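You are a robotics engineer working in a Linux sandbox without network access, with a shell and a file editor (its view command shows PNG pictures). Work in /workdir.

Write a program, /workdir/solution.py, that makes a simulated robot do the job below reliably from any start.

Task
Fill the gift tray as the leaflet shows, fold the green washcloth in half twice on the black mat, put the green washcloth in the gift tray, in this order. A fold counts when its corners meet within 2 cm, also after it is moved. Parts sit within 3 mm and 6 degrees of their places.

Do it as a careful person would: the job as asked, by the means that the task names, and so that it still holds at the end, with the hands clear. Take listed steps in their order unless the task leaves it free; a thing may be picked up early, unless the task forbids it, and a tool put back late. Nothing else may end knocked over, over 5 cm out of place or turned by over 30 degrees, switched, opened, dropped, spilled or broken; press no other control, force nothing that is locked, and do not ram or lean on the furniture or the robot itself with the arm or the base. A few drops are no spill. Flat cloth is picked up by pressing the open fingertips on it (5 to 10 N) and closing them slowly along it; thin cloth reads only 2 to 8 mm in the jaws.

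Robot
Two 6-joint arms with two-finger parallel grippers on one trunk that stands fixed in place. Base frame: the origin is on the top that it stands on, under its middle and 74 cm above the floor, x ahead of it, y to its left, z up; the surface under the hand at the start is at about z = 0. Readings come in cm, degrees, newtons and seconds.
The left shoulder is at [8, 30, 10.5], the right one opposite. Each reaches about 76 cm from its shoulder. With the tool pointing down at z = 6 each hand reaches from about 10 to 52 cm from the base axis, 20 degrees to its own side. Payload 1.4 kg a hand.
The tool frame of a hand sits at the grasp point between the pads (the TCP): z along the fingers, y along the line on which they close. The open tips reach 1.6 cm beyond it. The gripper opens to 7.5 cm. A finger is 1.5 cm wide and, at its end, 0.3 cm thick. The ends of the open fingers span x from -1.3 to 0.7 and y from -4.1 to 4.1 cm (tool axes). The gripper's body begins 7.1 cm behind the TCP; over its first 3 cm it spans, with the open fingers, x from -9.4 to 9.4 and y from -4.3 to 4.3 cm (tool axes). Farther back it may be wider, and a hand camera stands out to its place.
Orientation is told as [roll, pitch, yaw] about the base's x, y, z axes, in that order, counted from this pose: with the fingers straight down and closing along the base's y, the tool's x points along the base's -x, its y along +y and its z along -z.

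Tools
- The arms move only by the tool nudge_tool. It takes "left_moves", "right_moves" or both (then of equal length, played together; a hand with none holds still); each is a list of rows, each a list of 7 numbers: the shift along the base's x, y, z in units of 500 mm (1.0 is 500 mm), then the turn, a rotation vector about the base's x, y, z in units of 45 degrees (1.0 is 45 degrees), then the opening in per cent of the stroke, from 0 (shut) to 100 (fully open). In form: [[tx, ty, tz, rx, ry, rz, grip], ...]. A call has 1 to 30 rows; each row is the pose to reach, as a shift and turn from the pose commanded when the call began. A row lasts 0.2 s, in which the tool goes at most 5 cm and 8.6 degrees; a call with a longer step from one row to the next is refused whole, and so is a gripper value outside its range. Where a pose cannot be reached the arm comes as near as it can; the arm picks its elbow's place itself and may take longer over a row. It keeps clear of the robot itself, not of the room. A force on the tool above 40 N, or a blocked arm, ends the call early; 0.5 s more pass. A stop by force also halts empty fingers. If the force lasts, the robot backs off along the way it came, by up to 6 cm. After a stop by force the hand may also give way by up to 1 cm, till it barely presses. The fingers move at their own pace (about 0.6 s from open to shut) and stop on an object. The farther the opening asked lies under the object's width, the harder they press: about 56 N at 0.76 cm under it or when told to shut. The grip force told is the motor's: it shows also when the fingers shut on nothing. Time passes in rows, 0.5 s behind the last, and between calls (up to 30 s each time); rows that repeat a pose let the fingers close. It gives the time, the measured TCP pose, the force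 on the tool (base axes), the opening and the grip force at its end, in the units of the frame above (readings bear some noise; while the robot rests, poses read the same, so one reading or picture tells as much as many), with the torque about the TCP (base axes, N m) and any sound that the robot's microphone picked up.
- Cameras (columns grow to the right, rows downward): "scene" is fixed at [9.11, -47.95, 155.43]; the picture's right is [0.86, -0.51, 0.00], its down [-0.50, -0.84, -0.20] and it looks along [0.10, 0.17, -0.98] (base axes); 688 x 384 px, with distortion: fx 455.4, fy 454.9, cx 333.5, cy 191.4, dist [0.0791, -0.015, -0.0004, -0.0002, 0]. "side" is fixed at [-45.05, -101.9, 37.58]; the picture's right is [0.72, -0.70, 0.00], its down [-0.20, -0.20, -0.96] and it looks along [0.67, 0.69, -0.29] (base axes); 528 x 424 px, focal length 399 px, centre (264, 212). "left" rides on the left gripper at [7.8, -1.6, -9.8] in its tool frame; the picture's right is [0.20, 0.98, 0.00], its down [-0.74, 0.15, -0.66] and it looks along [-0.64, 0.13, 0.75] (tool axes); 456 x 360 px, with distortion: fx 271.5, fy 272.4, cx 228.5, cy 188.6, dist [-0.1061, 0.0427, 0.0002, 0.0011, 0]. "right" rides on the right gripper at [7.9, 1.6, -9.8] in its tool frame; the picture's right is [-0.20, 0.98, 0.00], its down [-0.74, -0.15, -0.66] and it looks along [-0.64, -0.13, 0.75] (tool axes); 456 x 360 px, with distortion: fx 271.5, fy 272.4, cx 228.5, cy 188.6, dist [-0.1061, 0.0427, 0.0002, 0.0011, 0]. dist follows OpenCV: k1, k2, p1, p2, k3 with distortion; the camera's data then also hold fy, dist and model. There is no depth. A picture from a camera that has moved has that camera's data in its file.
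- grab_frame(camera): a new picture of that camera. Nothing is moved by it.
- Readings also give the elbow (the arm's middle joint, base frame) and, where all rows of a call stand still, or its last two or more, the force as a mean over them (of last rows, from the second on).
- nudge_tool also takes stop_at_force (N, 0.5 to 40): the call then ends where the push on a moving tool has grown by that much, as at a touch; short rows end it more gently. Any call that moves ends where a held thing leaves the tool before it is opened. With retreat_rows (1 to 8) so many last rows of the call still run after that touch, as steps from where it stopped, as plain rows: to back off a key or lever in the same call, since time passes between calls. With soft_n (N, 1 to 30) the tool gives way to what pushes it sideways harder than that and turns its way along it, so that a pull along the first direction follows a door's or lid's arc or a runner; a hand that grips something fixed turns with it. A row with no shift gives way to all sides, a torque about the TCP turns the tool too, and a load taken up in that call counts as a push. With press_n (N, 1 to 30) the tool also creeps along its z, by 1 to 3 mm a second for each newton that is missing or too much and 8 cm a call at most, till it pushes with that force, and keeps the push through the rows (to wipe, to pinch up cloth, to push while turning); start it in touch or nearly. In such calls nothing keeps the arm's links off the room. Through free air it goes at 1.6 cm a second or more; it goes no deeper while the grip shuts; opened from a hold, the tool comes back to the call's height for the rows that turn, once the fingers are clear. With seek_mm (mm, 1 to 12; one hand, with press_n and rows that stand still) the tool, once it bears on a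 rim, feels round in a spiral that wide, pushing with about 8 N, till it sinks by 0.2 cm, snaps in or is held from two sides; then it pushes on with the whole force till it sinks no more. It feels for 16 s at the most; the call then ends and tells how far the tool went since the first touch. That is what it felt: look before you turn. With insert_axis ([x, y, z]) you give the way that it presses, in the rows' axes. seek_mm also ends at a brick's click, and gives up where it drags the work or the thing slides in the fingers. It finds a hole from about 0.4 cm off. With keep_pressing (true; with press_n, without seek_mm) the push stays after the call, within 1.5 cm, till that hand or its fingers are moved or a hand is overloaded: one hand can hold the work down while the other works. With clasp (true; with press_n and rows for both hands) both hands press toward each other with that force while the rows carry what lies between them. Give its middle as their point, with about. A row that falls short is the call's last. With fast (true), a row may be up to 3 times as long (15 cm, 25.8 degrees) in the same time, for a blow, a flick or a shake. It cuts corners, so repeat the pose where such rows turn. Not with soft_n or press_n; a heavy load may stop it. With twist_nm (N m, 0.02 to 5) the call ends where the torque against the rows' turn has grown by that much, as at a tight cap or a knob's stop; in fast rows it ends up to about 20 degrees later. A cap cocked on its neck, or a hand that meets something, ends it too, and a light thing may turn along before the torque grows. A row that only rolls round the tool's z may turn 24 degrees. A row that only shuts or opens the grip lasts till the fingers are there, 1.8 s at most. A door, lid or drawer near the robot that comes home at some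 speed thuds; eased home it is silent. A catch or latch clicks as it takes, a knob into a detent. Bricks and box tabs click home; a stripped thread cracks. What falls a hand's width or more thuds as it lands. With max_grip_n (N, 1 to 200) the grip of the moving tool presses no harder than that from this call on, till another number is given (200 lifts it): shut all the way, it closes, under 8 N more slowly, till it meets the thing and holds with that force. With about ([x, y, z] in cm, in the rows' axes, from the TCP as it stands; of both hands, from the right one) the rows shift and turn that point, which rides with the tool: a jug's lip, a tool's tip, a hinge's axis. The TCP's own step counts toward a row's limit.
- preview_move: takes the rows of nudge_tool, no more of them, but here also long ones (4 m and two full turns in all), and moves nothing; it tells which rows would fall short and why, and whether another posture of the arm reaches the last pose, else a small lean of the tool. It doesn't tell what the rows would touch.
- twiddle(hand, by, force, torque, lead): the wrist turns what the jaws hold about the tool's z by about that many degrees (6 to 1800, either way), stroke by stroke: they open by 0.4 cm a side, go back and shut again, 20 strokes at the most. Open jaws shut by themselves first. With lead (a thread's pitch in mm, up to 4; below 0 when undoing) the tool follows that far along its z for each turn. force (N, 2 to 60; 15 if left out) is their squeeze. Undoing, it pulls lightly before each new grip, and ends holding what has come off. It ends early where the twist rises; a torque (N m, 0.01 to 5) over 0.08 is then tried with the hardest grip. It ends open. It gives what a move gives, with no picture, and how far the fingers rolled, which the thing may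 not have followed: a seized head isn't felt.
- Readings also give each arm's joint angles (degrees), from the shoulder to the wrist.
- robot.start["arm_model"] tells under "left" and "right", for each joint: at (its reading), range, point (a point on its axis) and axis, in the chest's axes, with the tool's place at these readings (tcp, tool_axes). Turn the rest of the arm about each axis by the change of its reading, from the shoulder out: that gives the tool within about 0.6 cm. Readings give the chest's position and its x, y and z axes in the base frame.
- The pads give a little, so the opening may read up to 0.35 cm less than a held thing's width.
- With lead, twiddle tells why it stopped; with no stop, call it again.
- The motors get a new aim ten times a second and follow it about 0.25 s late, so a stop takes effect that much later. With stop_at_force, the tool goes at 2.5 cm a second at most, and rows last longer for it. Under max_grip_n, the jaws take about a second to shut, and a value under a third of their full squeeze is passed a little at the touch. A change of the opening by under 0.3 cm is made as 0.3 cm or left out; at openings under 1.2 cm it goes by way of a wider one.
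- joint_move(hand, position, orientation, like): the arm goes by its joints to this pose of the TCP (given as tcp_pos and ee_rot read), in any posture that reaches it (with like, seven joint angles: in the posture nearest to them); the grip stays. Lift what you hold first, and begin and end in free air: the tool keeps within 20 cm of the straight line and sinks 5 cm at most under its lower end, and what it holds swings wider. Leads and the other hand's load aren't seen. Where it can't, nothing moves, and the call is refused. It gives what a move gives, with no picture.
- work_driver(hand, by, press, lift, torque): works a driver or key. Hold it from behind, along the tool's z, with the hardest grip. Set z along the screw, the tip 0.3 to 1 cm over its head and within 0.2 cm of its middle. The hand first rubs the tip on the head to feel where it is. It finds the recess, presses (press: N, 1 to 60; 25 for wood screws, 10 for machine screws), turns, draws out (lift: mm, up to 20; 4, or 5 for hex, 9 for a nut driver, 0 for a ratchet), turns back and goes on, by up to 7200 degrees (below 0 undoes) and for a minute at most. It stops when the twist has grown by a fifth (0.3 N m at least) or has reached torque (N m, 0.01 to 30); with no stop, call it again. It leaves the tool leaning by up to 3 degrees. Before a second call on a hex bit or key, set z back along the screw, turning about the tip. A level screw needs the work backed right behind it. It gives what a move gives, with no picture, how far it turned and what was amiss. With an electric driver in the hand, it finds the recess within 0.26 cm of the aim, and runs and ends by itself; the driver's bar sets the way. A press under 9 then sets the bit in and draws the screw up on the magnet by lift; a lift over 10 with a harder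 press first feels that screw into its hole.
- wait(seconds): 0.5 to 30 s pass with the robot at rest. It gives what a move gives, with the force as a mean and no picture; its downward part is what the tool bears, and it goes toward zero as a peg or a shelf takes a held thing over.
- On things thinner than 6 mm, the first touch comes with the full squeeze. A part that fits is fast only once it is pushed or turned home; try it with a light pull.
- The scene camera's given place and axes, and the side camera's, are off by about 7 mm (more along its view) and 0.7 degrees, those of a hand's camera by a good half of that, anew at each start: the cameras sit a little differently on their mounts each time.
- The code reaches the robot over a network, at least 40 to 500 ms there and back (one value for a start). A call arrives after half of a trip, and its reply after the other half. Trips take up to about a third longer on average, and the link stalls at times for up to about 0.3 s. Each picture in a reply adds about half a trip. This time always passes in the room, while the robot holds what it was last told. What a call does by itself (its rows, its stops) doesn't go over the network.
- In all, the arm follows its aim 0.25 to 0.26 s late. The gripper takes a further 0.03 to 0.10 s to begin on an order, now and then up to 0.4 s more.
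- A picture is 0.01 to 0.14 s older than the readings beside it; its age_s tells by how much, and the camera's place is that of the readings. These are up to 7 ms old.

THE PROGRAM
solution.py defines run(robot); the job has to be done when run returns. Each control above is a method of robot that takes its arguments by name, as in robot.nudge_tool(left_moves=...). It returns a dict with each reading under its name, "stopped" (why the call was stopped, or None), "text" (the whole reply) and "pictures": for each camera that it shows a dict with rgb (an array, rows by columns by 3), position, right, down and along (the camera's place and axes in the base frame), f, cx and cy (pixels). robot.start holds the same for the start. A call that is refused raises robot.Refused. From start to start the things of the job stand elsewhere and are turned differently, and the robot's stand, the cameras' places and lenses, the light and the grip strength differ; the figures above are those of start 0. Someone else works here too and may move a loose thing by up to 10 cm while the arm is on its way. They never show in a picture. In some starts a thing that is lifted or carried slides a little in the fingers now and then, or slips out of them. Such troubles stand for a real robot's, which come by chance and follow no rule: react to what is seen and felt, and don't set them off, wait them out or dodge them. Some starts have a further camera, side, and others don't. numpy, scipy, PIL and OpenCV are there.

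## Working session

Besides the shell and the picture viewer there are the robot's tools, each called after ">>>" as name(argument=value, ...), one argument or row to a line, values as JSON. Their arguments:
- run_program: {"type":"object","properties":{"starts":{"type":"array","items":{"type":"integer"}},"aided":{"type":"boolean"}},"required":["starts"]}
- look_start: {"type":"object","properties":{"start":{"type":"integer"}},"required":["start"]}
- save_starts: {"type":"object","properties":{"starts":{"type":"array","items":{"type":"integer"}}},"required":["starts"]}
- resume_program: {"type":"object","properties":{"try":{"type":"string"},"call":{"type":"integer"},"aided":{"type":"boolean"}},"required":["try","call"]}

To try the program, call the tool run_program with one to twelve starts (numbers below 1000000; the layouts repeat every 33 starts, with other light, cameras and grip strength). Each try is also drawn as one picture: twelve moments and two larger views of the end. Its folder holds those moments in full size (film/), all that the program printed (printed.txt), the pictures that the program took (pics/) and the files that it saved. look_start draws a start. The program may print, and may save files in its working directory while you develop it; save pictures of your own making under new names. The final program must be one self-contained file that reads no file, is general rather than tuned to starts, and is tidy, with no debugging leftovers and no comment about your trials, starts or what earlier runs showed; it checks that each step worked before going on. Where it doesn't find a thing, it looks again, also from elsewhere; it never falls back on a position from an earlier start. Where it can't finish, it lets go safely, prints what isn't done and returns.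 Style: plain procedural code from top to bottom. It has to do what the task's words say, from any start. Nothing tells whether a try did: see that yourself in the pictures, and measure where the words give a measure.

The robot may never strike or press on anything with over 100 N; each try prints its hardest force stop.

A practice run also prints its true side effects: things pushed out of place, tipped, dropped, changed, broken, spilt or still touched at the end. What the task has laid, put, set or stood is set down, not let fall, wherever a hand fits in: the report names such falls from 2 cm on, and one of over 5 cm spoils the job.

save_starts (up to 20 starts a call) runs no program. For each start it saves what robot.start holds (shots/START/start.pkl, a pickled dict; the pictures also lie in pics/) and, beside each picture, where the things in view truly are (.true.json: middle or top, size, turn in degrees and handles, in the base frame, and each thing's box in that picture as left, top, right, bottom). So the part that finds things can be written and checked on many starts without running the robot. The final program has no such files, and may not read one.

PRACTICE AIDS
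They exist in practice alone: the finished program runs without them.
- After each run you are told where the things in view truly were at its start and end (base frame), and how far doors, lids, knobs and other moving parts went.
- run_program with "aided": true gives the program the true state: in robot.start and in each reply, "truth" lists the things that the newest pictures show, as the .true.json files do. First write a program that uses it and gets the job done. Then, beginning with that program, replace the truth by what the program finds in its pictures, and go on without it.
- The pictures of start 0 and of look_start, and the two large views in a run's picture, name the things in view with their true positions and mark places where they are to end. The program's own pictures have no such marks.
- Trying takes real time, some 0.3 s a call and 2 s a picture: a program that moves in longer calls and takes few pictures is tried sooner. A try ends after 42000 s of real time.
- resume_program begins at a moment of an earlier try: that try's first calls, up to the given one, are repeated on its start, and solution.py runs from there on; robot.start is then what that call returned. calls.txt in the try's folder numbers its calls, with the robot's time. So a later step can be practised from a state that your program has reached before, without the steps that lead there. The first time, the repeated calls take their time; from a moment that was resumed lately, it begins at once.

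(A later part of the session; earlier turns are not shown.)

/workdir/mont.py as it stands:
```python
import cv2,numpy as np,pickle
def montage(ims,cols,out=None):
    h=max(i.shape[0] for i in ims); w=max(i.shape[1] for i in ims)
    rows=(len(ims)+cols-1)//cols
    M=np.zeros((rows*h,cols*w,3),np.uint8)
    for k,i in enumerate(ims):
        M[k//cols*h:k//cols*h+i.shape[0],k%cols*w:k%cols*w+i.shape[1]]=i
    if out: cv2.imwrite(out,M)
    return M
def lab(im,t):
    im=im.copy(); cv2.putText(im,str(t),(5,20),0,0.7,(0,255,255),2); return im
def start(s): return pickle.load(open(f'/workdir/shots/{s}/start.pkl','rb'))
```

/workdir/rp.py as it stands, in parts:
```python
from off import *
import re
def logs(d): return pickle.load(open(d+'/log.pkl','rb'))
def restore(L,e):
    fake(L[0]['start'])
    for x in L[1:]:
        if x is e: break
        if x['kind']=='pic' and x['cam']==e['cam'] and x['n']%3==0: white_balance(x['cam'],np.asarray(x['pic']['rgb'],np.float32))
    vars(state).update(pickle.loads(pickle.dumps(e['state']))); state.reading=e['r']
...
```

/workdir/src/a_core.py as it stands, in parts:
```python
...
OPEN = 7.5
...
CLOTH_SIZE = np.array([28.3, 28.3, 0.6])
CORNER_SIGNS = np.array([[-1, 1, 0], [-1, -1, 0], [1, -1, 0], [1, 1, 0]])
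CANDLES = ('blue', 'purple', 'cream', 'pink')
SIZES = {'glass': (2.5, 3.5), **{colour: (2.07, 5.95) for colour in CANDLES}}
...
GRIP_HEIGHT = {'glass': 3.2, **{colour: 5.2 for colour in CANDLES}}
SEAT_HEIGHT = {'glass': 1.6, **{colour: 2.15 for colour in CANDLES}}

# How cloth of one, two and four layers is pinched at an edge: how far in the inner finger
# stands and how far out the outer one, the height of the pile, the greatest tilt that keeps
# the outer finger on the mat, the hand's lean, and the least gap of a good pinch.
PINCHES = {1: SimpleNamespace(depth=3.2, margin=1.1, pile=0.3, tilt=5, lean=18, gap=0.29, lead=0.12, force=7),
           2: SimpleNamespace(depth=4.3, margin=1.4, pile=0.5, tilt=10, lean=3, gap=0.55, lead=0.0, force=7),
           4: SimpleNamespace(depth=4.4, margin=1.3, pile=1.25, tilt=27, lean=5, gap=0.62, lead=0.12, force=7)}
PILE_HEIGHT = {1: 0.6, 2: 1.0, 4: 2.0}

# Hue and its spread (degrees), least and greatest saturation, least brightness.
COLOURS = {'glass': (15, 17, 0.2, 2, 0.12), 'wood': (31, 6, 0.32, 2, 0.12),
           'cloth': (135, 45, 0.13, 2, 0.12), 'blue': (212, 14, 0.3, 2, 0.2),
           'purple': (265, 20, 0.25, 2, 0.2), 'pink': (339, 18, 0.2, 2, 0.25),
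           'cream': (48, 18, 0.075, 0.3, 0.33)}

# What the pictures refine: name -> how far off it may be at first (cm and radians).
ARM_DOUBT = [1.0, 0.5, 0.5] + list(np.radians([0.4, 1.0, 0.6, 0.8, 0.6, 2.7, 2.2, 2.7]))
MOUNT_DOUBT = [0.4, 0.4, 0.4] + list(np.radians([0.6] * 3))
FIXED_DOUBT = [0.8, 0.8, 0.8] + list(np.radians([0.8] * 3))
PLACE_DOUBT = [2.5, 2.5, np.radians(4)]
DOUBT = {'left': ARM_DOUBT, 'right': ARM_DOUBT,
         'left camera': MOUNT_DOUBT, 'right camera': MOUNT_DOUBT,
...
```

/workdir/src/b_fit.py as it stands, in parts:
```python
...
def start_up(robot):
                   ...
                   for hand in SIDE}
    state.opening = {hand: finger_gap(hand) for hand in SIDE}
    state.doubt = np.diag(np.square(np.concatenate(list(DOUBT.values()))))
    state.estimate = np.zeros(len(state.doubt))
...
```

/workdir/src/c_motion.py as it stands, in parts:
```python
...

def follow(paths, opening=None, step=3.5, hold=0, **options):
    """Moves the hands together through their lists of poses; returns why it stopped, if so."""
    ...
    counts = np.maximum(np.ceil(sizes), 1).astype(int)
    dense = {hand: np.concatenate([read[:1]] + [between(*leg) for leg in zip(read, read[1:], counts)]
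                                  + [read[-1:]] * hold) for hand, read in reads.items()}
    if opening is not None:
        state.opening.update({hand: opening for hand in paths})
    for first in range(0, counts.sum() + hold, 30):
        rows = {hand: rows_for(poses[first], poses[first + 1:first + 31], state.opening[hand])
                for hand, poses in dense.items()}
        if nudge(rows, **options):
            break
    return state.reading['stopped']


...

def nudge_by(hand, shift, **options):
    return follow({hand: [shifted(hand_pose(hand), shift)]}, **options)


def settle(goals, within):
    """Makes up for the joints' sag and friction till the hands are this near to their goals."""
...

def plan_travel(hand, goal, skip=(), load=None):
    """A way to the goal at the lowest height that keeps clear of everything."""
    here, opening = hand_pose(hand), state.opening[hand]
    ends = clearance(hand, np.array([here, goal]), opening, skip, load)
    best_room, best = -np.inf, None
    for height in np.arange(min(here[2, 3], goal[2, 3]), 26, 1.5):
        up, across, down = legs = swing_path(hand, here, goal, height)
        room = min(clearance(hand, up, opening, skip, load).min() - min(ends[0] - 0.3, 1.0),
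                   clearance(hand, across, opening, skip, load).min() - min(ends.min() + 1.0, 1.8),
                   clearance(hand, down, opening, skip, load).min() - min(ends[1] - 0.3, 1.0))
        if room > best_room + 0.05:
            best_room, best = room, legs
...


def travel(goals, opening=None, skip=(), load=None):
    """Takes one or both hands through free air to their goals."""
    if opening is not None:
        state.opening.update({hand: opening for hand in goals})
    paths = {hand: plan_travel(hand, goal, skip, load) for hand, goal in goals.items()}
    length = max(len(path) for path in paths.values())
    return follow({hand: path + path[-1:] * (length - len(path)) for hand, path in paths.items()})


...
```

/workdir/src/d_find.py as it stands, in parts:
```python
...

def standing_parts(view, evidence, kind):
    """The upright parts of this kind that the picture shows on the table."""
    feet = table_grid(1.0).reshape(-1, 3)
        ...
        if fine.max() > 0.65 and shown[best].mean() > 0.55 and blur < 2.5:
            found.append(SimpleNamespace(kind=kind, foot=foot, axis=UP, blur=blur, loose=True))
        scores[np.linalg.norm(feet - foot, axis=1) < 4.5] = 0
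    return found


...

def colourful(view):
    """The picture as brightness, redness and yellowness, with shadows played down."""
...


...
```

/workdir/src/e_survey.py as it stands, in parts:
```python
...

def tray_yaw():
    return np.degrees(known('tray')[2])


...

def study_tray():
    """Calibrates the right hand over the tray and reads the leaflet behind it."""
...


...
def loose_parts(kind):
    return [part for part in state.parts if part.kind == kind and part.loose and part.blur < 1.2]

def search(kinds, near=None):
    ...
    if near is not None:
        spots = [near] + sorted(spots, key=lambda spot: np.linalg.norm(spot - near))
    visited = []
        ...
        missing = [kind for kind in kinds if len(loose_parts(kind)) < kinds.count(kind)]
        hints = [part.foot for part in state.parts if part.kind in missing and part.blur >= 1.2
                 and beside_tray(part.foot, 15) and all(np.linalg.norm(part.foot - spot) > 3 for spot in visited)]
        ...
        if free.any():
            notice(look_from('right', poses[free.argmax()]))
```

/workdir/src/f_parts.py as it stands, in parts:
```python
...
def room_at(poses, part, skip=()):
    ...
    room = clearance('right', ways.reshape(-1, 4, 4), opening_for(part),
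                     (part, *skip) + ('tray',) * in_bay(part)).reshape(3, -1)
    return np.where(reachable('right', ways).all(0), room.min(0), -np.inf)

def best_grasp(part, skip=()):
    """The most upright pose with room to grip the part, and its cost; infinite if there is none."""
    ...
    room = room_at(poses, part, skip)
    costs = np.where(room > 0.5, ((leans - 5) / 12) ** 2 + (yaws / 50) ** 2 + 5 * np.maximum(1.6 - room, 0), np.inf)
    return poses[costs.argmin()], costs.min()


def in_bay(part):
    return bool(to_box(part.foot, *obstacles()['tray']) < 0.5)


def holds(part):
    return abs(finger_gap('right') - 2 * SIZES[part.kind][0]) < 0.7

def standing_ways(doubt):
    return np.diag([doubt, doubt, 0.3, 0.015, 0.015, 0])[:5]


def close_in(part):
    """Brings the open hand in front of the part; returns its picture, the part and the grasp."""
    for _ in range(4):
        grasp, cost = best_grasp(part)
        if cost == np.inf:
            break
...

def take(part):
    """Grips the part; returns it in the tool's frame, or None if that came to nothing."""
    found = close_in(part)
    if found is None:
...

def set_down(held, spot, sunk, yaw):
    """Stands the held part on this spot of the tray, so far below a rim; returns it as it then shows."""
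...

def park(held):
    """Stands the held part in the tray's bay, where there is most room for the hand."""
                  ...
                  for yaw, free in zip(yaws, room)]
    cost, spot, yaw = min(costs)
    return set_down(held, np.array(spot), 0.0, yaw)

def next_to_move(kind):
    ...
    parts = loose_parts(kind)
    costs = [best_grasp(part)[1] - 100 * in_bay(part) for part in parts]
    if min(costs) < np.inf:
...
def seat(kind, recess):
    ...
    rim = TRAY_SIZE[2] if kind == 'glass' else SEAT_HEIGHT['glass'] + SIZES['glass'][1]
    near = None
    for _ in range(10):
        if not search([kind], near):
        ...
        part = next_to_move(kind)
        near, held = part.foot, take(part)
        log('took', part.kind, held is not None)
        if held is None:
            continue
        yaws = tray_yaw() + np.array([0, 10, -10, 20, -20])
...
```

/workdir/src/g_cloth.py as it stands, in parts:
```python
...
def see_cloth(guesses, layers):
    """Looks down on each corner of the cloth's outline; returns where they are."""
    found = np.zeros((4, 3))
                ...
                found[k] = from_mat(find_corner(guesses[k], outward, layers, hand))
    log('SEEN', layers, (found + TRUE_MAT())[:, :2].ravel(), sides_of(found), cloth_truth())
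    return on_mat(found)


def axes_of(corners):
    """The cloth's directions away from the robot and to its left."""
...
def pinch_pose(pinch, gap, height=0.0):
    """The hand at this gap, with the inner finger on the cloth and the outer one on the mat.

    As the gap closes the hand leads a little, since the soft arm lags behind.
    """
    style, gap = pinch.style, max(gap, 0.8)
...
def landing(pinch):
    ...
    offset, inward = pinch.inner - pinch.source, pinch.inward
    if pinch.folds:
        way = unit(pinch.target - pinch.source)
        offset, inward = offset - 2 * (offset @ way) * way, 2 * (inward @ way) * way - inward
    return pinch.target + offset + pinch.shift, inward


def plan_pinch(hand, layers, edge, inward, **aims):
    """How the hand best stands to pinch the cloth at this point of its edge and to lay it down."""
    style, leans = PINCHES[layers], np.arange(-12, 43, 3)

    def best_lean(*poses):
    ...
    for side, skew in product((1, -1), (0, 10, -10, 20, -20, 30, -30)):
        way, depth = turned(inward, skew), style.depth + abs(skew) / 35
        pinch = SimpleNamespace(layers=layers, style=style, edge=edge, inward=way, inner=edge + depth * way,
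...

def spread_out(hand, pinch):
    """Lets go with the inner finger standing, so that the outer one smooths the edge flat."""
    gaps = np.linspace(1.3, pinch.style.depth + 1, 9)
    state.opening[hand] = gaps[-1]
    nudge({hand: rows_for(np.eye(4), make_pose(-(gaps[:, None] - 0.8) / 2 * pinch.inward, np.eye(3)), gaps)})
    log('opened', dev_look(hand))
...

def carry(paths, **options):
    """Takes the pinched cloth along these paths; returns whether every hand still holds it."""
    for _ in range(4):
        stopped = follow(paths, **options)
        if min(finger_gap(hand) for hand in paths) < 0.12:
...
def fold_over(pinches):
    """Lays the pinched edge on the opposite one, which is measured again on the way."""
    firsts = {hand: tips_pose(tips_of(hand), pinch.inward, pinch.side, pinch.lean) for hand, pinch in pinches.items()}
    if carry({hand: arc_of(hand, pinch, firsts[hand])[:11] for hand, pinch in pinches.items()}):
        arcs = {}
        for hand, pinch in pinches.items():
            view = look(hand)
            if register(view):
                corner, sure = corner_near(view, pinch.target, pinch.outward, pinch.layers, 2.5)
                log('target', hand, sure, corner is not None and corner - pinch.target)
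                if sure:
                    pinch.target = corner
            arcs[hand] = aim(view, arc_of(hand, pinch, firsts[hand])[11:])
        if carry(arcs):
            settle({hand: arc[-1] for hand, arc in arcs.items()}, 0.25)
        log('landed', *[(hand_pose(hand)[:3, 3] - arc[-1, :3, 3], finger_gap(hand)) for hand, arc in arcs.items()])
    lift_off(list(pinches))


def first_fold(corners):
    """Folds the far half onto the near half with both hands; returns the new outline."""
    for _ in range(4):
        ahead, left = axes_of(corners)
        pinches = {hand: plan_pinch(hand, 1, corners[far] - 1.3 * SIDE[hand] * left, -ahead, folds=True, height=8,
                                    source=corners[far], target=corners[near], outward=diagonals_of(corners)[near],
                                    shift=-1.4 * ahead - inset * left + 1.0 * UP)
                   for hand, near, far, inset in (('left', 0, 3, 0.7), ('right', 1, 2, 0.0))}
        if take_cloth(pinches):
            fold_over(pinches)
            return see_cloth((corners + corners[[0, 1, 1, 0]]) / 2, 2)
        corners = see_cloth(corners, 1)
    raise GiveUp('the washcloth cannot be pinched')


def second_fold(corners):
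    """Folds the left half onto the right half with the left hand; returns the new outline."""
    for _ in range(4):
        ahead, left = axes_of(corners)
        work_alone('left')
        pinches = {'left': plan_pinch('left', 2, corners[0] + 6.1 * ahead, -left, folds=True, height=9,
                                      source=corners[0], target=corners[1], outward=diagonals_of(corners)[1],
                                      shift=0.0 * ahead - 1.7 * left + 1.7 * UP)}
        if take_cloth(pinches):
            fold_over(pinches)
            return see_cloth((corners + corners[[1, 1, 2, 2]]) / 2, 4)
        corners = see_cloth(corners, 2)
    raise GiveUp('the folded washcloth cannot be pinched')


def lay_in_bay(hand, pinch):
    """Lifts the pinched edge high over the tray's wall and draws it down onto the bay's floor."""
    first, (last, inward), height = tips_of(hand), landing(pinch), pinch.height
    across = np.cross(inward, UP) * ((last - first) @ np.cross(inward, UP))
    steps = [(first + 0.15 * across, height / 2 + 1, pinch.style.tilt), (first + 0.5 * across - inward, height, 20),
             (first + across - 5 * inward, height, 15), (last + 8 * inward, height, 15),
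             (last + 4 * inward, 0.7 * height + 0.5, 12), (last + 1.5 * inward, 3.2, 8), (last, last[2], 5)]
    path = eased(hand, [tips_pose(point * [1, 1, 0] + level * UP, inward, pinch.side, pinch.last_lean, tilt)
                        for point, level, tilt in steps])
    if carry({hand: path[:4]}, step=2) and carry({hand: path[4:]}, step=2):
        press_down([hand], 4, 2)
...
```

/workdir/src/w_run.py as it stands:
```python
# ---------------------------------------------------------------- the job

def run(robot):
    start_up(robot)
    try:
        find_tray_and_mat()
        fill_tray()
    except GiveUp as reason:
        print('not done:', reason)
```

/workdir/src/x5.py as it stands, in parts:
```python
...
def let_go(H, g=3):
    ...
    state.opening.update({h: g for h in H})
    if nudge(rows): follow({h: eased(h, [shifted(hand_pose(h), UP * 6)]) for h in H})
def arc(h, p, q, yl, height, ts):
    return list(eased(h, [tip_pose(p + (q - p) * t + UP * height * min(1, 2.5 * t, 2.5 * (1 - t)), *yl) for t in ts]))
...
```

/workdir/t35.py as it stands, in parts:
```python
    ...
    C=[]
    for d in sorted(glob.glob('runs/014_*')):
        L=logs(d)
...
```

```bash
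cd /workdir && cp -r src src/../src_bak_ctx6 && python3 - <<'E'
import re
def sub(f,a,b):
    s=open('src/'+f).read(); assert s.count(a)==1,(f,a,s.count(a)); open('src/'+f,'w').write(s.replace(a,b))
sub('a_core.py','''# How cloth of one, two and four layers is pinched at an edge: how far in the inner finger
# stands and how far out the outer one, the height of the pile, the greatest tilt that keeps
# the outer finger on the mat, the hand's lean, and the least gap of a good pinch.
PINCHES = {1: SimpleNamespace(depth=3.2, margin=1.1, pile=0.3, tilt=5, lean=18, gap=0.29, lead=0.12, force=7),
           2: SimpleNamespace(depth=4.3, margin=1.4, pile=0.5, tilt=10, lean=3, gap=0.55, lead=0.0, force=7),
           4: SimpleNamespace(depth=4.4, margin=1.3, pile=1.25, tilt=27, lean=5, gap=0.62, lead=0.12, force=7)}
PILE_HEIGHT = {1: 0.6, 2: 1.0, 4: 2.0}
''','''PILE_HEIGHT = {1: 0.6, 2: 1.0, 4: 2.0}
PILE_SIDES = {layers: CLOTH_SIZE[0] / np.array(parts)
              for layers, parts in ((1, [1, 1, 1, 1]), (2, [1, 2, 1, 2]), (4, [2, 2, 2, 2]))}

# How cloth of one, two and four layers is pinched at an edge.
#   depth, margin: how far in the inner finger stands, and how far out the outer one
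#   pile, tilt: how much higher the inner finger stands, and the greatest tilt for that
#   lead: by what share of the stroke the hand runs ahead, since the soft arm lags
#   lean, force, gap: the hand's lean, its push, and the least gap of a good pinch
PINCHES = {
    1: SimpleNamespace(depth=3.2, margin=1.1, pile=0.3, tilt=5, lead=0.12, lean=18, force=7, gap=0.29),
    2: SimpleNamespace(depth=3.6, margin=1.4, pile=0.5, tilt=10, lead=0.0, lean=3, force=7, gap=0.55),
    4: SimpleNamespace(depth=5.2, margin=1.3, pile=1.25, tilt=22, lead=0.05, lean=5, force=4, gap=0.62)}
''')
sub('a_core.py',"CORNER_SIGNS = np.array([[-1, 1, 0], [-1, -1, 0], [1, -1, 0], [1, 1, 0]])\n","CORNER_SIGNS = np.array([[-1, 1, 0], [-1, -1, 0], [1, -1, 0], [1, 1, 0]])\n")
sub('a_core.py',"SEAT_HEIGHT = {'glass': 1.6, **{colour: 2.15 for colour in CANDLES}}\n\n","SEAT_HEIGHT = {'glass': 1.6, **{colour: 2.15 for colour in CANDLES}}\n")
sub('b_fit.py',"    state.opening = {hand: finger_gap(hand) for hand in SIDE}\n","    state.home = {hand: read_pose(hand) for hand in SIDE}\n    state.opening = {hand: finger_gap(hand) for hand in SIDE}\n")
# travel
sub('c_motion.py','''def plan_travel(hand, goal, skip=(), load=None):
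    """A way to the goal at the lowest height that keeps clear of everything."""
    here, opening = hand_pose(hand), state.opening[hand]
    ends = clearance(hand, np.array([here, goal]), opening, skip, load)
    best_room, best = -np.inf, None
    for height in np.arange(min(here[2, 3], goal[2, 3]), 26, 1.5):
        up, across, down = legs = swing_path(hand, here, goal, height)
        room = min(clearance(hand, up, opening, skip, load).min() - min(ends[0] - 0.3, 1.0),
                   clearance(hand, across, opening, skip, load).min() - min(ends.min() + 1.0, 1.8),
                   clearance(hand, down, opening, skip, load).min() - min(ends[1] - 0.3, 1.0))
''','''def plan_travel(hand, goal, lowest, load):
    """A way to the goal at the lowest height that keeps clear of everything."""
    here, opening = hand_pose(hand), state.opening[hand]
    ends = clearance(hand, np.array([here, goal]), opening, load=load)
    needs = min(ends[0] - 0.3, 1.0), min(ends.min() + 1.0, 1.8), min(ends[1] - 0.3, 1.0)
    best_room, best = -np.inf, None
    for height in np.arange(max(min(here[2, 3], goal[2, 3], 25), lowest), 26, 1.5):
        legs = swing_path(hand, here, goal, height)
        room = min(clearance(hand, leg, opening, load=load).min() - need for leg, need in zip(legs, needs))
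''')
sub('c_motion.py','''def travel(goals, opening=None, skip=(), load=None):
    """Takes one or both hands through free air to their goals."""
    if opening is not None:
        state.opening.update({hand: opening for hand in goals})
    paths = {hand: plan_travel(hand, goal, skip, load) for hand, goal in goals.items()}
    length = max(len(path) for path in paths.values())
    return follow({hand: path + path[-1:] * (length - len(path)) for hand, path in paths.items()})
''','''def travel(goals, opening=None, load=None):
    """Takes one or both hands through free air to their goals, or till the load slips out."""
    if opening is not None:
        state.opening.update({hand: opening for hand in goals})
    for lowest in (0, 18):
        paths = {hand: plan_travel(hand, goal, lowest, load) for hand, goal in goals.items()}
        length = max(len(path) for path in paths.values())
        stopped = follow({hand: path + path[-1:] * (length - len(path)) for hand, path in paths.items()})
        if not stopped or load is not None and 'held' in stopped:
            return
    raise GiveUp("something is in the arm's way")
''')
sub('c_motion.py','''def follow(paths, opening=None, step=3.5, hold=0, **options):''','''def follow(paths, step=3.5):''')
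sub('c_motion.py','''    dense = {hand: np.concatenate([read[:1]] + [between(*leg) for leg in zip(read, read[1:], counts)]
                                  + [read[-1:]] * hold) for hand, read in reads.items()}
    if opening is not None:
        state.opening.update({hand: opening for hand in paths})
    for first in range(0, counts.sum() + hold, 30):''','''    dense = {hand: np.concatenate([read[:1]] + [between(*leg) for leg in zip(read, read[1:], counts)])
             for hand, read in reads.items()}
    for first in range(0, counts.sum(), 30):''')
sub('c_motion.py','''        if nudge(rows, **options):
            break''','''        if nudge(rows):
            break''')
sub('c_motion.py','''def nudge_by(hand, shift, **options):
    return follow({hand: [shifted(hand_pose(hand), shift)]}, **options)


''','')
# find
sub('d_find.py','''            found.append(SimpleNamespace(kind=kind, foot=foot, axis=UP, blur=blur, loose=True))
''','''            found.append(upright(kind, foot, blur))
            if blur < SURE and fit_part(view, found[-1], standing_ways(0.3 + blur / 2)) is None:
                found[-1].blur = SURE
''')
sub('d_find.py','''def standing_parts(view, evidence, kind):
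    """The upright parts of this kind that the picture shows on the table."""''','''def upright(kind, foot, blur):
    return SimpleNamespace(kind=kind, foot=foot, axis=UP, blur=blur, loose=True)


def standing_ways(doubt):
    return np.diag([doubt, doubt, 0.3, 0.015, 0.015, 0])[:5]


def standing_parts(view, evidence, kind):
    """The upright parts of this kind on the table; only those with a part's outline are sure."""''')
sub('d_find.py','''def colourful(view):''','''def notice_in_bay(view, kind):
    """Looks for a part on the bay's floor by its outline, as a glass has the wood's colour."""
    feet = on_tray(BAY_CENTRE + nearby(np.zeros(3), 6, 3))
    fits = [fit_part(view, upright(kind, foot, 0.3), standing_ways(2.0)) for foot in feet]
    evidence = evidence_of(view, kind)
    for part in sorted(filter(None, fits), key=lambda part: part.share):
        coloured = kind == 'glass' or likeness(view, evidence, kind, part.foot[None], UP)[0][0] > 0.5
        if coloured and to_box(part.foot, *bay_box()) < -1.5 and abs(part.foot[2] - BAY_CENTRE[2]) < 0.8:
            remember(part)


def colourful(view):''')
sub('a_core.py',"# What the pictures refine","# A part whose place is known better than this is sure; any other is worth a closer look.\nSURE = 1.2\n\n# What the pictures refine")
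sub('e_survey.py',"part.loose and part.blur < 1.2]","part.loose and part.blur < SURE]")
sub('e_survey.py',"part.blur >= 1.2","part.blur >= SURE")
sub('e_survey.py',"spots = [near] + sorted(spots,","spots = [near, on_tray(BAY_CENTRE)] + sorted(spots,")
sub('e_survey.py','''            notice(look_from('right', poses[free.argmax()]))
''','''            view = look_from('right', poses[free.argmax()])
            notice(view)
            if near is not None and in_tray(visited[-1]) and not loose_parts(missing[0]):
                notice_in_bay(view, missing[0])
''')
sub('e_survey.py','''def tray_yaw():''','''def in_tray(point):
    return bool(to_box(point, *obstacles()['tray']) < 0.5)


def tray_yaw():''')
# parts
sub('f_parts.py','''def in_bay(part):
    return bool(to_box(part.foot, *obstacles()['tray']) < 0.5)


''','')
sub('f_parts.py','''def standing_ways(doubt):
    return np.diag([doubt, doubt, 0.3, 0.015, 0.015, 0])[:5]


''','')
sub('f_parts.py',"('tray',) * in_bay(part))","('tray',) * in_tray(part.foot))")
sub('f_parts.py',"100 * in_bay(part)","100 * in_tray(part.foot)")
sub('f_parts.py',"def best_grasp(part, skip=()):","def best_grasp(part, skip=(), turn=0):")
sub('f_parts.py',"    costs = np.where(room > 0.5, ((leans - 5) / 12) ** 2 + (yaws / 50) ** 2 + 5 * np.maximum(1.6 - room, 0), np.inf)\n",
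"    costs = ((leans - 5) / 12) ** 2 + ((yaws - turn) / 50) ** 2 + 5 * np.maximum(1.6 - room, 0)\n    costs[room <= 0.5] = np.inf\n")
sub('f_parts.py',"def close_in(part):","def close_in(part, turn):")
sub('f_parts.py',"        grasp, cost = best_grasp(part)\n","        grasp, cost = best_grasp(part, turn=turn)\n")
sub('f_parts.py',"def take(part):","def take(part, turn):")
sub('f_parts.py',"found = close_in(part)","found = close_in(part, turn)")
s=open('src/f_parts.py').read()
a=s.index('def set_down('); b=s.index('def park(')
s=s[:a]+'''def shows_at(kind, spot, sunk):
    """Looks whether a part of this kind stands upright on this spot of the tray; returns it if so."""
    part = upright(kind, on_tray(spot), 0.0)
    remember(part)
    for turn in (None, 0, 30):
        if turn is not None:
            travel({'right': eased('right', [vantage(part.foot, turn)])[0]}, OPEN)
        view = look('right')
        register(view)
        part.foot = on_tray(spot)
        seen = fit_part(view, part, standing_ways(0.2), sunk)
        log('placed', kind, seen and (seen.foot - part.foot, seen.axis[:2] * 57.3, round(float(seen.share), 2)))
        if seen is not None and (abs(seen.foot - part.foot) < [1.2, 1.2, 0.7]).all():
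            return part
    forget(part)
    return None


def set_down(held, spot, sunk, yaw):
    """Stands the held part on this spot of the tray, so far below a rim; returns it if it is there."""
    for attempt in range(4):
        brought = bring(held, spot, sunk + 0.5, yaw)
        if brought is None:
            break
        held, depth = brought
        left = lower(depth)
        log('lowered', held.kind, 'depth %.2f left %.2f' % (depth, left))
        if left > 0.6 and attempt:
            left = lower(left, seek_mm=4)
            log('sought', 'left %.2f' % left)
        state.doubt[SLOT['tray'], SLOT['tray']] += np.square([0.15, 0.15, 0.007])
        if left < 0.6 or not sunk:
            break
    else:
        park(held)
        return None
    over_spot = np.linalg.norm((hand_pose('right')[:3, 3] - on_tray(spot))[:2]) < 4
    let_go_of(held)
    return shows_at(held.kind, spot, sunk) if over_spot else None


'''+s[b:]
s=s.replace('''    cost, spot, yaw = min(costs)
    return set_down(held, np.array(spot), 0.0, yaw)''','''    _, spot, yaw = min(costs)
    set_down(held, np.array(spot), 0.0, yaw)''')
s=s.replace('''    near = None
    for _ in range(10):''','''    near, turns = None, [0, 0, 40, -40, 80, -80]
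    for _ in range(12):''').replace('''        near, held = part.foot, take(part)
        log('took', part.kind, held is not None)
        if held is None:
            continue''','''        near, held = part.foot, take(part, turns[0])
        log('took', part.kind, held is not None)
        if held is None:
            turns = turns[1:] + turns[:1]
            continue''')
open('src/f_parts.py','w').write(s)
# cloth
sub('g_cloth.py','''    log('SEEN', layers, (found + TRUE_MAT())[:, :2].ravel(), sides_of(found), cloth_truth())
''','''    log('SEEN', layers, (found + TRUE_MAT())[:, :2].ravel(), sides_of(found), cloth_truth())
    sides = sides_of(found)
    if (sides > 1.06 * PILE_SIDES[layers]).any() or (sides < PILE_SIDES[layers] - 4.5).any():
        raise GiveUp(f'the washcloth does not lie square: its sides are {sides.round(1)} cm')
''')
sub('g_cloth.py','''    """Looks down on each corner of the cloth's outline; returns where they are."""''','''    """Looks down on each corner of the cloth and returns them; a bad fold shows as a long side."""''')
sub('g_cloth.py','''    """The hand at this gap, with the inner finger on the cloth and the outer one on the mat.

    As the gap closes the hand leads a little, since the soft arm lags behind.
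    """''','''    """The hand at this gap, with the inner finger on the cloth and the outer one on the mat."""''')
sub('g_cloth.py','''    if pinch.folds:
        way = unit(pinch.target - pinch.source)
        offset, inward = offset - 2 * (offset @ way) * way, 2 * (inward @ way) * way - inward
''','''    if pinch.folds:
        way = unit(pinch.target - pinch.source)
        offset, inward = offset - 2 * (offset @ way) * way, 2 * (inward @ way) * way - inward
    else:
        offset, inward = turned(offset, pinch.turn), turned(inward, pinch.turn)
''')
sub('g_cloth.py','''def plan_pinch(hand, layers, edge, inward, **aims):
    """How the hand best stands to pinch the cloth at this point of its edge and to lay it down."""
    style, leans = PINCHES[layers], np.arange(-12, 43, 3)
''','''def plan_pinch(hand, layers, edge, inward, attempt, **aims):
    """How the hand best stands to pinch the cloth at this point of its edge and to lay it down.

    It reaches further in after a miss, and where the outstretched arm gives way more.
    """
    style, leans = PINCHES[layers], np.arange(-12, 43, 3)
    extra = 0.2 * attempt + np.interp(np.linalg.norm(edge - state.base[hand]), [45, 62], [0, 0.7])
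''')
sub('g_cloth.py',"style.depth + abs(skew) / 35","min(style.depth + extra + abs(skew) / 35, OPEN - style.margin)")
sub('g_cloth.py','''    """Lays the pinched edge on the opposite one, which is measured again on the way."""''','''    """Lays the pinched edge on the opposite one, which is measured again on the way.

    If the cloth slips out of a hand, it is laid back and False is returned.
    """''')
sub('g_cloth.py','''    if carry({hand: arc_of(hand, pinch, firsts[hand])[:11] for hand, pinch in pinches.items()}):
        arcs = {}
        for hand, pinch in pinches.items():
            view = look(hand)
            if register(view):
                corner, sure = corner_near(view, pinch.target, pinch.outward, pinch.layers, 2.5)
                log('target', hand, sure, corner is not None and corner - pinch.target)
                if sure:
                    pinch.target = corner
            arcs[hand] = aim(view, arc_of(hand, pinch, firsts[hand])[11:])
        if carry(arcs):
            settle({hand: arc[-1] for hand, arc in arcs.items()}, 0.25)
        log('landed', *[(hand_pose(hand)[:3, 3] - arc[-1, :3, 3], finger_gap(hand)) for hand, arc in arcs.items()])
    lift_off(list(pinches))
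''','''    if not carry({hand: arc_of(hand, pinch, firsts[hand])[:11] for hand, pinch in pinches.items()}):
        follow({hand: eased(hand, [shifted(first, 6 * UP), shifted(first, 0.5 * UP)])
                for hand, first in firsts.items()})
        lift_off(list(pinches))
        return False
    arcs = {}
    for hand, pinch in pinches.items():
        view = look(hand)
        if register(view):
            corner, sure = corner_near(view, pinch.target, pinch.outward, pinch.layers, 2.5)
            log('target', hand, sure, corner is not None and corner - pinch.target)
            if sure:
                pinch.target = corner
        arcs[hand] = aim(view, arc_of(hand, pinch, firsts[hand])[11:])
    carry(arcs)
    settle({hand: arc[-1] for hand, arc in arcs.items()}, 0.25)
    log('landed', *[(hand_pose(hand)[:3, 3] - arc[-1, :3, 3], finger_gap(hand)) for hand, arc in arcs.items()])
    lift_off(list(pinches))
    return True
''')
s=open('src/g_cloth.py').read()
a=s.index('def first_fold(')
s=s[:a]+'''def first_fold(corners):
    """Folds the far half onto the near half with both hands; returns the new outline."""
    for attempt in range(PINCH_ATTEMPTS):
        ahead, left = axes_of(corners)
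        pinches = {hand: plan_pinch(hand, 1, corners[far] - 1.3 * SIDE[hand] * left, -ahead, attempt,
                                    folds=True, height=8, source=corners[far], target=corners[near],
                                    outward=diagonals_of(corners)[near],
                                    shift=-1.4 * ahead - inset * left + 1.0 * UP)
                   for hand, near, far, inset in (('left', 0, 3, 0.7), ('right', 1, 2, 0.0))}
        if take_cloth(pinches) and fold_over(pinches):
            return see_cloth((corners + corners[[0, 1, 1, 0]]) / 2, 2)
        corners = see_cloth(corners, 1)
    raise GiveUp('the washcloth cannot be pinched')


def second_fold(corners):
    """Folds the left half onto the right half with the left hand; returns the new outline."""
    for attempt in range(PINCH_ATTEMPTS):
        ahead, left = axes_of(corners)
        work_alone('left')
        pinches = {'left': plan_pinch('left', 2, corners[0] + 6.1 * ahead, -left, attempt,
                                      folds=True, height=9, source=corners[0], target=corners[1],
                                      outward=diagonals_of(corners)[1], shift=-1.7 * left + 1.7 * UP)}
        if take_cloth(pinches) and fold_over(pinches):
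            return see_cloth((corners + corners[[1, 1, 2, 2]]) / 2, 4)
        corners = see_cloth(corners, 2)
    raise GiveUp('the folded washcloth cannot be pinched')


def lay_in_bay(hand, pinch):
    """Lifts the pinched edge high over the tray's wall and draws it down onto the bay's floor.

    Returns False if the cloth slips out as it is lifted.
    """
    first, (last, inward), height = tips_of(hand), landing(pinch), pinch.height
    across = np.cross(pinch.inward, UP) * ((last - first) @ np.cross(pinch.inward, UP))
    steps = [(first + 0.15 * across, height / 2 + 1, pinch.inward, pinch.style.tilt),
             (first + 0.5 * across - pinch.inward, height, pinch.inward, 20),
             (first + across - 5 * pinch.inward, height, inward, 15),
             (last + 8 * pinch.inward, height, inward, 15),
             (last + 4 * pinch.inward, 0.7 * height + 0.5, inward, 12),
             (last + 1.5 * pinch.inward, 3.2, inward, 8), (last, last[2], inward, 5)]
    path = eased(hand, [tips_pose(point * [1, 1, 0] + level * UP, way, pinch.side, pinch.last_lean, tilt)
                        for point, level, way, tilt in steps])
    lifted = carry({hand: path[:4]}, step=2)
    if lifted and carry({hand: path[4:]}, step=2):
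        press_down([hand], 4, 2)
    log('laid', tips_of(hand) - last, finger_gap(hand), dev_look(hand))
    spread_out(hand, inward, pinch.style)
    return lifted


def put_in_tray(corners):
    """Takes the folded cloth by its loose corners and lays it in the bay.

    Hanging from that corner it twists, so the hand turns the other way.
    """
    goals = on_tray(BAY_CENTRE + CORNER_SIGNS * 6.7)
    for attempt in range(PINCH_ATTEMPTS):
        ahead, left = axes_of(corners)
        hand = 'right' if np.linalg.norm(corners[1] - state.base['right']) < 35 else 'left'
        work_alone(hand)
        pinch = plan_pinch(hand, 4, corners[1] + 2.4 * ahead, left, attempt,
                           folds=False, height=9, source=corners[1], target=goals[1],
                           turn=tray_yaw() - np.degrees(np.arctan2(ahead[1], ahead[0])) - TWIST,
                           shift=0.8 * ahead - 0.3 * left + 1.3 * UP)
        if take_cloth({hand: pinch}) and lay_in_bay(hand, pinch):
            if to_box(see_cloth(goals, 4), *bay_box()).max() > 1.0:
                raise GiveUp("the washcloth hangs over the bay's wall")
            return
        corners = see_cloth(corners, 4)
    raise GiveUp('the folded washcloth cannot be pinched')
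'''
s=s.replace('''def spread_out(hand, pinch):''','''def spread_out(hand, inward, style):''').replace("gaps = np.linspace(1.3, pinch.style.depth + 1, 9)","gaps = np.linspace(1.3, style.depth + 1, 9)").replace("/ 2 * pinch.inward, np.eye(3)), gaps)})","/ 2 * inward, np.eye(3)), gaps)})").replace("        spread_out(hand, pinch)\n    return False","        spread_out(hand, pinch.inward, pinch.style)\n    return False")
s=s.replace("def carry(paths, **options):","def carry(paths, step=3.5):").replace("stopped = follow(paths, **options)","stopped = follow(paths, step)")
open('src/g_cloth.py','w').write(s)
sub('a_core.py',"force=4, gap=0.62)}\n","force=4, gap=0.62)}\nPINCH_ATTEMPTS = 5\nTWIST = 10\n")
open('src/w_run.py','w').write('''# ---------------------------------------------------------------- the job

def clear_hands():
    """Sets down whatever a hand still holds, and takes both hands back to where they began."""
    for hand in SIDE:
        if state.opening[hand] == 0:
            if finger_gap(hand) > 0.12:
                press_down([hand], 5, 30)
            grip([hand], [min(finger_gap(hand) + 1.5, OPEN)] * 2)
            follow({hand: eased(hand, [backed_off(hand_pose(hand), 7)])}, step=2)
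    for hand in sorted(SIDE, key=at_rest):
        travel({hand: state.home[hand]}, OPEN)


def run(robot):
    start_up(robot)
    to_do = ['fill the gift tray', 'fold the washcloth', 'fold it again', 'put it in the tray']
    try:
        find_tray_and_mat()
        fill_tray()
        to_do.pop(0)
        corners = first_fold(see_cloth(on_mat(CORNER_SIGNS * CLOTH_SIZE / 2 + UP * MAT_SIZE[2]), 1))
        to_do.pop(0)
        corners = second_fold(corners)
        to_do.pop(0)
        put_in_tray(corners)
        print('Done: the tray is filled and the folded washcloth lies in it.')
    except (GiveUp, robot.Refused) as reason:
        print(f'Not done: {", ".join(to_do)} ({reason}).')
    try:
        clear_hands()
    except (GiveUp, robot.Refused) as reason:
        print(f'Not done: clear the hands ({reason}).')
''')
E
grep -n "plan_travel\|in_bay\|fold_and_pack" *.py src/x[68].py src/xlib.py | grep -v "^solution" | cut -c1-150; cat t15.py | head -30
```

```text
t15.py:14:            p=next_to_move(kind); g,c=best_grasp(p); room=room_at(g[None],p,('tray',)*in_bay(p))[0]; forget(p); held=moved(p,np.linalg.inv(g
t27.py:33:    print('start',s); fold_and_pack(); rest(SIDE); print('time',N)
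src/x6.py:9:    try: fold_and_pack()
from off import *
L=pickle.load(open('layouts.pkl','rb'))
def setup(s):
    fake(start(s)); dy=30*(s%33 in(13,19,24)); state.estimate[SLOT['tray']]=[28.8,-32+dy,0]; state.estimate[SLOT['mat']]=[29.8,1.5+dy,0]
    state.leaflet=flat_pose([47.6,-25+dy,0])@small_pose([0,0,0,0,-LEAFLET_SLOPE,0])@make_pose(LEAFLET_SIZE*[.5,0,-.5],np.eye(3))
    state.parts=[SimpleNamespace(kind=k,foot=np.array([x,y,0.]),axis=UP,loose=True,blur=0) for k,x,y in L[s]]
if __name__=='__main__':
  for s in range(33):
    setup(s); o=[]; t=time.time()
    try:
      for kinds in (['glass']*4,list(CANDLES)):
        for r,kind in enumerate(kinds):
          for _ in range(6):
            p=next_to_move(kind); g,c=best_grasp(p); room=room_at(g[None],p,('tray',)*in_bay(p))[0]; forget(p); held=moved(p,np.linalg.inv(g)); lean=np.degrees(np.arccos(-held.axis[2]))
            spot=RECESSES[r]*[1,1,0]+UP*SEAT_HEIGHT[kind]; rm=room_at(holding_poses(held,on_tray(spot),np.array([0,10,-10,20,-20])),held,('tray',))
            tag=f"{p.kind[:2]}{lean:.0f}"+(f"!{room:.1f}" if room<1.2 else '')
            if p.kind!=kind or lean>18 or rm.max()<.1:
                def _sd(held,spot,rim,yaw):
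                    state.parts.append(SimpleNamespace(**{**vars(p),'foot':on_tray(spot)})); return room_at(holding_poses(held,on_tray(spot),np.array([yaw])),state.parts[-1],('tray',))[0]
                park.__globals__["set_down"]=_sd; o.append(tag+('B' if p.kind!=kind else 'P' if lean>18 else 'R')+'(%.1f)'%park(held)); continue
            o.append(tag+('' if rm[0]>.4 else '[%.1f/%.1f]'%(rm[0],rm.max()))); p.foot=on_tray(spot); p.loose=False; state.parts.append(p); break
    except GiveUp as e: o.append(str(e))
    print(s,*o,'%.0fs'%(time.time()-t))
```

```bash
cd /workdir && sed -i "s/in_bay(p)/in_tray(p.foot)/; s/@make_pose(LEAFLET_SIZE\*\[.5,0,-.5\],np.eye(3))//" t15.py && sed -i 's/fold_and_pack()/put_in_tray(second_fold(first_fold(see_cloth(on_mat(CORNER_SIGNS*CLOTH_SIZE\/2+UP*MAT_SIZE[2]),1))))/; s/rest(SIDE); print/clear_hands(); print/' t27.py && python3 t27.py 2>&1 | cut -c1-170 | tail -40
cat > t37.py <<'E'
# bay search, empty-recess false positives, held fits
from rp import *
import off
G=off.__dict__; G['log']=lambda *a:0
FP=[];HB=[];BAY=[]
for d in sorted(glob.glob('runs/014_*')):
    L=logs(d); s=int(d[14:]); dy=30*(s in(13,19,24))
    def prep(e):
        v=restore(L,e)
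        if state.leaflet is not None: state.leaflet=state.leaflet@make_pose([-16,0,.5],np.eye(3))
        register(v); return v
    # bay: views with the bay in sight
    for e in pics(L,'study_tray')[:1]+[e for e in pics(L,'close_in|^set_down') if any('votive' in t['name'] and 18<t['centre'][0]<40 and -38<t['centre'][1]-dy<-18 for t in e['truth'])][:2]:
        v=prep(e); T=[(t['name'].split()[0].replace('votive','glass'),t['centre']) for t in e['truth'] if 'votive' in t['name'] and 18<t['centre'][0]<40 and -38<t['centre'][1]-dy<-18]
        o=[]
        for k in ['glass']+([T[0][0]] if T and T[0][0]!='glass' else ['cream']):
            keep=state.parts; state.parts=[]; notice_in_bay(v,k); o+=[(k,(apply(np.linalg.inv(flat_pose(known('tray'))),p.foot)+[28.8,-32+dy,0]).round(1).tolist(),round(float(p.share),2)) for p in state.parts]; state.parts=keep
        print(s,e['n'],T,'->',o)
    for e in pics(L,'^set_down'):
        v=prep(e)
        for r in range(4):
            st=state.seated[r]; spot=RECESSES[r]*[1,1,0]
            here=[t for t in e['truth'] if 'votive' in t['name'] and abs(t['centre'][0]-28.8-spot[0])<1 and abs(t['centre'][1]+42.3-dy)<1]
            if len(here)>1 or np.linalg.norm((tool_in(v)[:3,3]-on_tray(spot))[:2])>8: continue
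            k='glass' if not here else 'cream'; rim=2.8 if k=='glass' else 5.1
            p=upright(k,on_tray(spot+UP*SEAT_HEIGHT[k]),0); f=fit_part(v,p,standing_ways(.2),rim-SEAT_HEIGHT[k])
            FP.append((k,f is not None and bool((abs(f.foot-p.foot)<[1.2,1.2,.7]).all())))
import collections; print(collections.Counter(FP))
E
python3 t37.py
```

```text
start 0
left 1 side 1 in [-1.  0.] lean 18 18 [43.95 14.35  0.3 ] 4.1 [17.45 13.65  1.3 ] [-1.  0.  0.] 0.3s
right 1 side -1 in [-1.  0.] lean 18 18 [ 43.95 -11.35   0.3 ] 4.1 [ 17.45 -11.35   1.3 ] [-1.  0.  0.] 0.3s
   ['hover', 'take_cloth'] right 16 clear 1.3 at [ 42.89 -11.78   4.78] 
left 2 side 1 in [ 0. -1.] lean 3 3 [21.75 15.65  0.3 ] 4.95 [ 21.75 -10.75   2.  ] [ 0. -1.  0.] 0.3s
right 4 side -1 in [-0.  1.] lean 6 6 [ 18.05 -12.65   0.3 ] 6.5 [ 26.17 -30.7    1.9 ] [0.17 0.98 0.  ] 0.4s
   ['spread_out', 'lay_in_bay'] right 9 clear -0.1 at [ 25.53 -33.45   2.29] 
   ['spread_out', 'lay_in_bay'] right 4 clear 0.3 at [ 25.53 -33.45   4.04] 
time [112.30000000000003]
start 13
left 1 side -1 in [-1.  0.] lean 18 18 [43.95 44.35  0.3 ] 4.1 [17.45 43.65  1.3 ] [-1.  0.  0.] 0.3s
right 1 side -1 in [-0.94  0.34] lean 36 18 [43.95 18.65  0.3 ] 5.421428571428572 [18.45 20.18  1.3 ] [-0.94 -0.34  0.  ] 0.3s
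   ['close_on', 'take_cloth'] right 11 clear 1.4 at [39.88 19.26  1.99] 
left 2 side 1 in [ 0. -1.] lean 3 3 [21.75 45.65  0.3 ] 5.0 [21.75 19.25  2.  ] [ 0. -1.  0.] 0.3s
left 4 side -1 in [0. 1.] lean 6 6 [18.05 17.35  0.3 ] 6.5 [26.17 -0.7   1.9 ] [0.17 0.98 0.  ] 0.3s
   ['spread_out', 'lay_in_bay'] left 9 clear -0.1 at [25.53 -3.45  2.29] 
   ['spread_out', 'lay_in_bay'] left 4 clear 0.3 at [25.53 -3.45  4.04] 
time [118.6]
10 2 [] -> []
10 129 [('purple', [29.6, -31.4, 4.0])] -> [('purple', [29.8, -31.4, 0.7], 0.92)]
10 131 [('purple', [29.6, -31.4, 4.0])] -> [('purple', [29.7, -31.5, 0.6], 1.0)]
11 2 [] -> []
11 88 [('glass', [28.6, -31.3, 2.4])] -> [('glass', [28.9, -31.4, 0.6], 0.82)]
11 90 [('glass', [28.6, -31.3, 2.4])] -> [('glass', [28.8, -31.3, 0.6], 0.95)]
13 2 [] -> []
14 2 [] -> []
14 140 [('cream', [28.8, -31.3, 4.0])] -> [('cream', [29.0, -31.4, 0.7], 1.0)]
14 142 [('cream', [28.8, -31.3, 4.0])] -> [('cream', [28.8, -31.3, 0.7], 1.0)]
15 2 [] -> []
16 2 [] -> []
16 66 [('glass', [29.0, -31.4, 2.4])] -> [('glass', [29.3, -31.4, 0.5], 0.87)]
16 68 [('glass', [29.0, -31.4, 2.4])] -> [('glass', [29.1, -31.4, 0.6], 0.95)]
17 2 [] -> []
17 86 [('glass', [28.4, -31.4, 2.4])] -> [('glass', [28.9, -31.3, 0.6], 0.88)]
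17 88 [('glass', [28.4, -31.4, 2.4])] -> [('glass', [28.6, -31.2, 0.6], 0.94)]
18 2 [] -> []
18 85 [('glass', [29.4, -31.4, 2.4])] -> [('glass', [29.7, -31.5, 0.6], 0.73)]
18 87 [('glass', [29.4, -31.4, 2.4])] -> [('glass', [29.5, -31.4, 0.5], 0.88)]
19 2 [] -> []
20 2 [] -> []
20 106 [('blue', [28.8, -31.4, 4.0])] -> [('blue', [28.6, -31.4, 0.5], 1.0)]
20 108 [('blue', [28.8, -31.4, 4.0])] -> [('blue', [28.9, -31.4, 0.6], 1.0)]
24 2 [] -> []
24 95 [('glass', [28.7, -1.5, 2.4])] -> [('glass', [28.8, -1.4, 0.5], 0.92)]
24 97 [('glass', [28.7, -1.5, 2.4])] -> [('glass', [28.9, -1.7, 0.5], 0.88)]
3 2 [] -> []
3 83 [('glass', [28.8, -31.4, 2.4])] -> [('glass', [29.1, -31.2, 0.6], 0.88)]
3 85 [('glass', [28.8, -31.4, 2.4])] -> [('glass', [29.0, -31.2, 0.6], 0.93)]
Counter({('cream', False): 112, ('glass', False): 35})
```

```bash
cd /workdir && sed -i 's/^TWIST = 10/TWIST = 5/' src/a_core.py && python3 t27.py 2>&1 | grep "spread_out" | cut -c1-170
cat > src/x9.py <<'E'
E
cat > t38.py <<'E'
# held fits: replay with whole rim
from rp import *
import off
G=off.__dict__
out=[]
for d in sorted(glob.glob('runs/014_*'))[:7]:
    L=logs(d); txt=open(d+'/out.txt').read().split('\n')
    for e in pics(L,'see_held'):
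        i=[k for k,l in enumerate(txt) if l.startswith('#%d pic'%e['n'])][0]
        if 'None' in txt[i+1]: continue
        nxt=[l for l in txt[i+1:i+4] if l.startswith('bring')]
        if not nxt or 'glass' not in nxt[0]: continue
        x=[float(a) for a in re.findall(r'-?\d+\.\d*',txt[i+1])]
        v=restore(L,e); tool=tool_in(v); held=SimpleNamespace(kind='glass',foot=np.array(x[:3]),axis=unit(np.array(x[3:6])),loose=True,blur=0)
        ways=np.diag([.2,.03,.2,.01,.02,0])[:5]@np.kron(np.eye(2),tool[:3,:3].T)
        f=fit_part(v,moved(held,tool),ways)
        if f is None: print('none',d,e['n'],x[-1]); continue
        h=moved(f,np.linalg.inv(tool)); out.append(np.r_[h.foot-held.foot,(h.axis-held.axis)[:2]*57.3,f.share,x[-1]])
out=np.array(out); print(len(out),out.mean(0),out.std(0),out.min(0),out.max(0),sep='\n')
E
python3 t38.py
```

```text
   ['spread_out', 'lay_in_bay'] right 9 clear 0.7 at [ 25.35 -33.23   2.29] 
   ['spread_out', 'lay_in_bay'] right 4 clear 0.8 at [ 25.35 -33.23   4.04] 
   ['spread_out', 'lay_in_bay'] left 9 clear 0.7 at [25.35 -3.23  2.29] 
   ['spread_out', 'lay_in_bay'] left 4 clear 0.8 at [25.35 -3.23  4.04] 
none runs/014_start10 89 0.65
none runs/014_start10 91 0.74
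none runs/014_start15 92 0.67
107
[-0.01  0.   -0.01 -0.42 -0.07  0.8   0.81]
[0.07 0.01 0.05 0.73 0.08 0.08 0.1 ]
[-0.44 -0.01 -0.34 -2.95 -0.33  0.61  0.6 ]
[0.06 0.04 0.12 1.14 0.13 0.93 0.99]
```

```bash
cd /workdir && cat > t38.py <<'E'
# held fits vs truth: with / without whole rim
from rp import *
import off
G=off.__dict__; G['log']=lambda *a:0
sil=silhouette
out={0:[],1:[]}
for d in sorted(glob.glob('runs/014_*')):
    L=logs(d); txt=open(d+'/out.txt').read().split('\n'); dy=30*(int(d[14:]) in(13,19,24)); prev=None
    for e in pics(L,'see_held'):
        i=[k for k,l in enumerate(txt) if l.startswith('#%d pic'%e['n'])][0]
        line=[l for l in txt[i+1:i+3] if l.startswith('  held') and 'None' not in l]
        if not line: continue
        x=[float(a) for a in re.findall(r'-?\d+\.\d*',line[0])]; last=prev; prev=x
        nxt=[l for l in txt[i+1:i+4] if l.startswith('bring')]
        if not nxt or 'glass' not in nxt[0]: continue
        held=upright('glass',np.array(last[:3]),0); held.axis=unit(np.array(last[3:6]))
        for w in (0,1):
            v=restore(L,e); state.leaflet=state.leaflet@make_pose([-16,0,.5],np.eye(3)); G['look']=lambda c:v
            G['silhouette']=lambda k,f,a,e_,c,s=0.0,whole=False: sil(k,f,a,e_,c,s,whole and w)
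            vv,h=see_held(held); p=moved(h,np.linalg.inv(flat_pose(known('tray')))@tool_in(vv)); c=p.foot+1.8*p.axis+[28.8,-32+dy,0]
            t=min([t for t in e['truth'] if t['name']=='votive glass'],key=lambda t:np.linalg.norm(t['centre']-c))
            out[w].append(np.r_[c-t['centre'],np.degrees(np.arccos(p.axis[2]))-t['tilt'],h is held])
for w,o in out.items(): o=np.array(o); print(w,len(o),o.mean(0),o.std(0),np.percentile(abs(o),95,0),abs(o).max(0))
E
python3 t38.py
```

```text
0 178 [ 0.09  0.01 -0.01 -1.02  0.  ] [0.13 0.07 0.11 3.16 0.  ] [0.33 0.16 0.22 9.67 0.  ] [ 0.51  0.33  0.61 11.25  0.  ]
1 178 [ 0.1   0.01  0.01 -0.9   0.01] [0.09 0.07 0.09 2.85 0.11] [0.27 0.16 0.16 9.74 0.  ] [ 0.5   0.33  0.6  10.38  1.  ]
```

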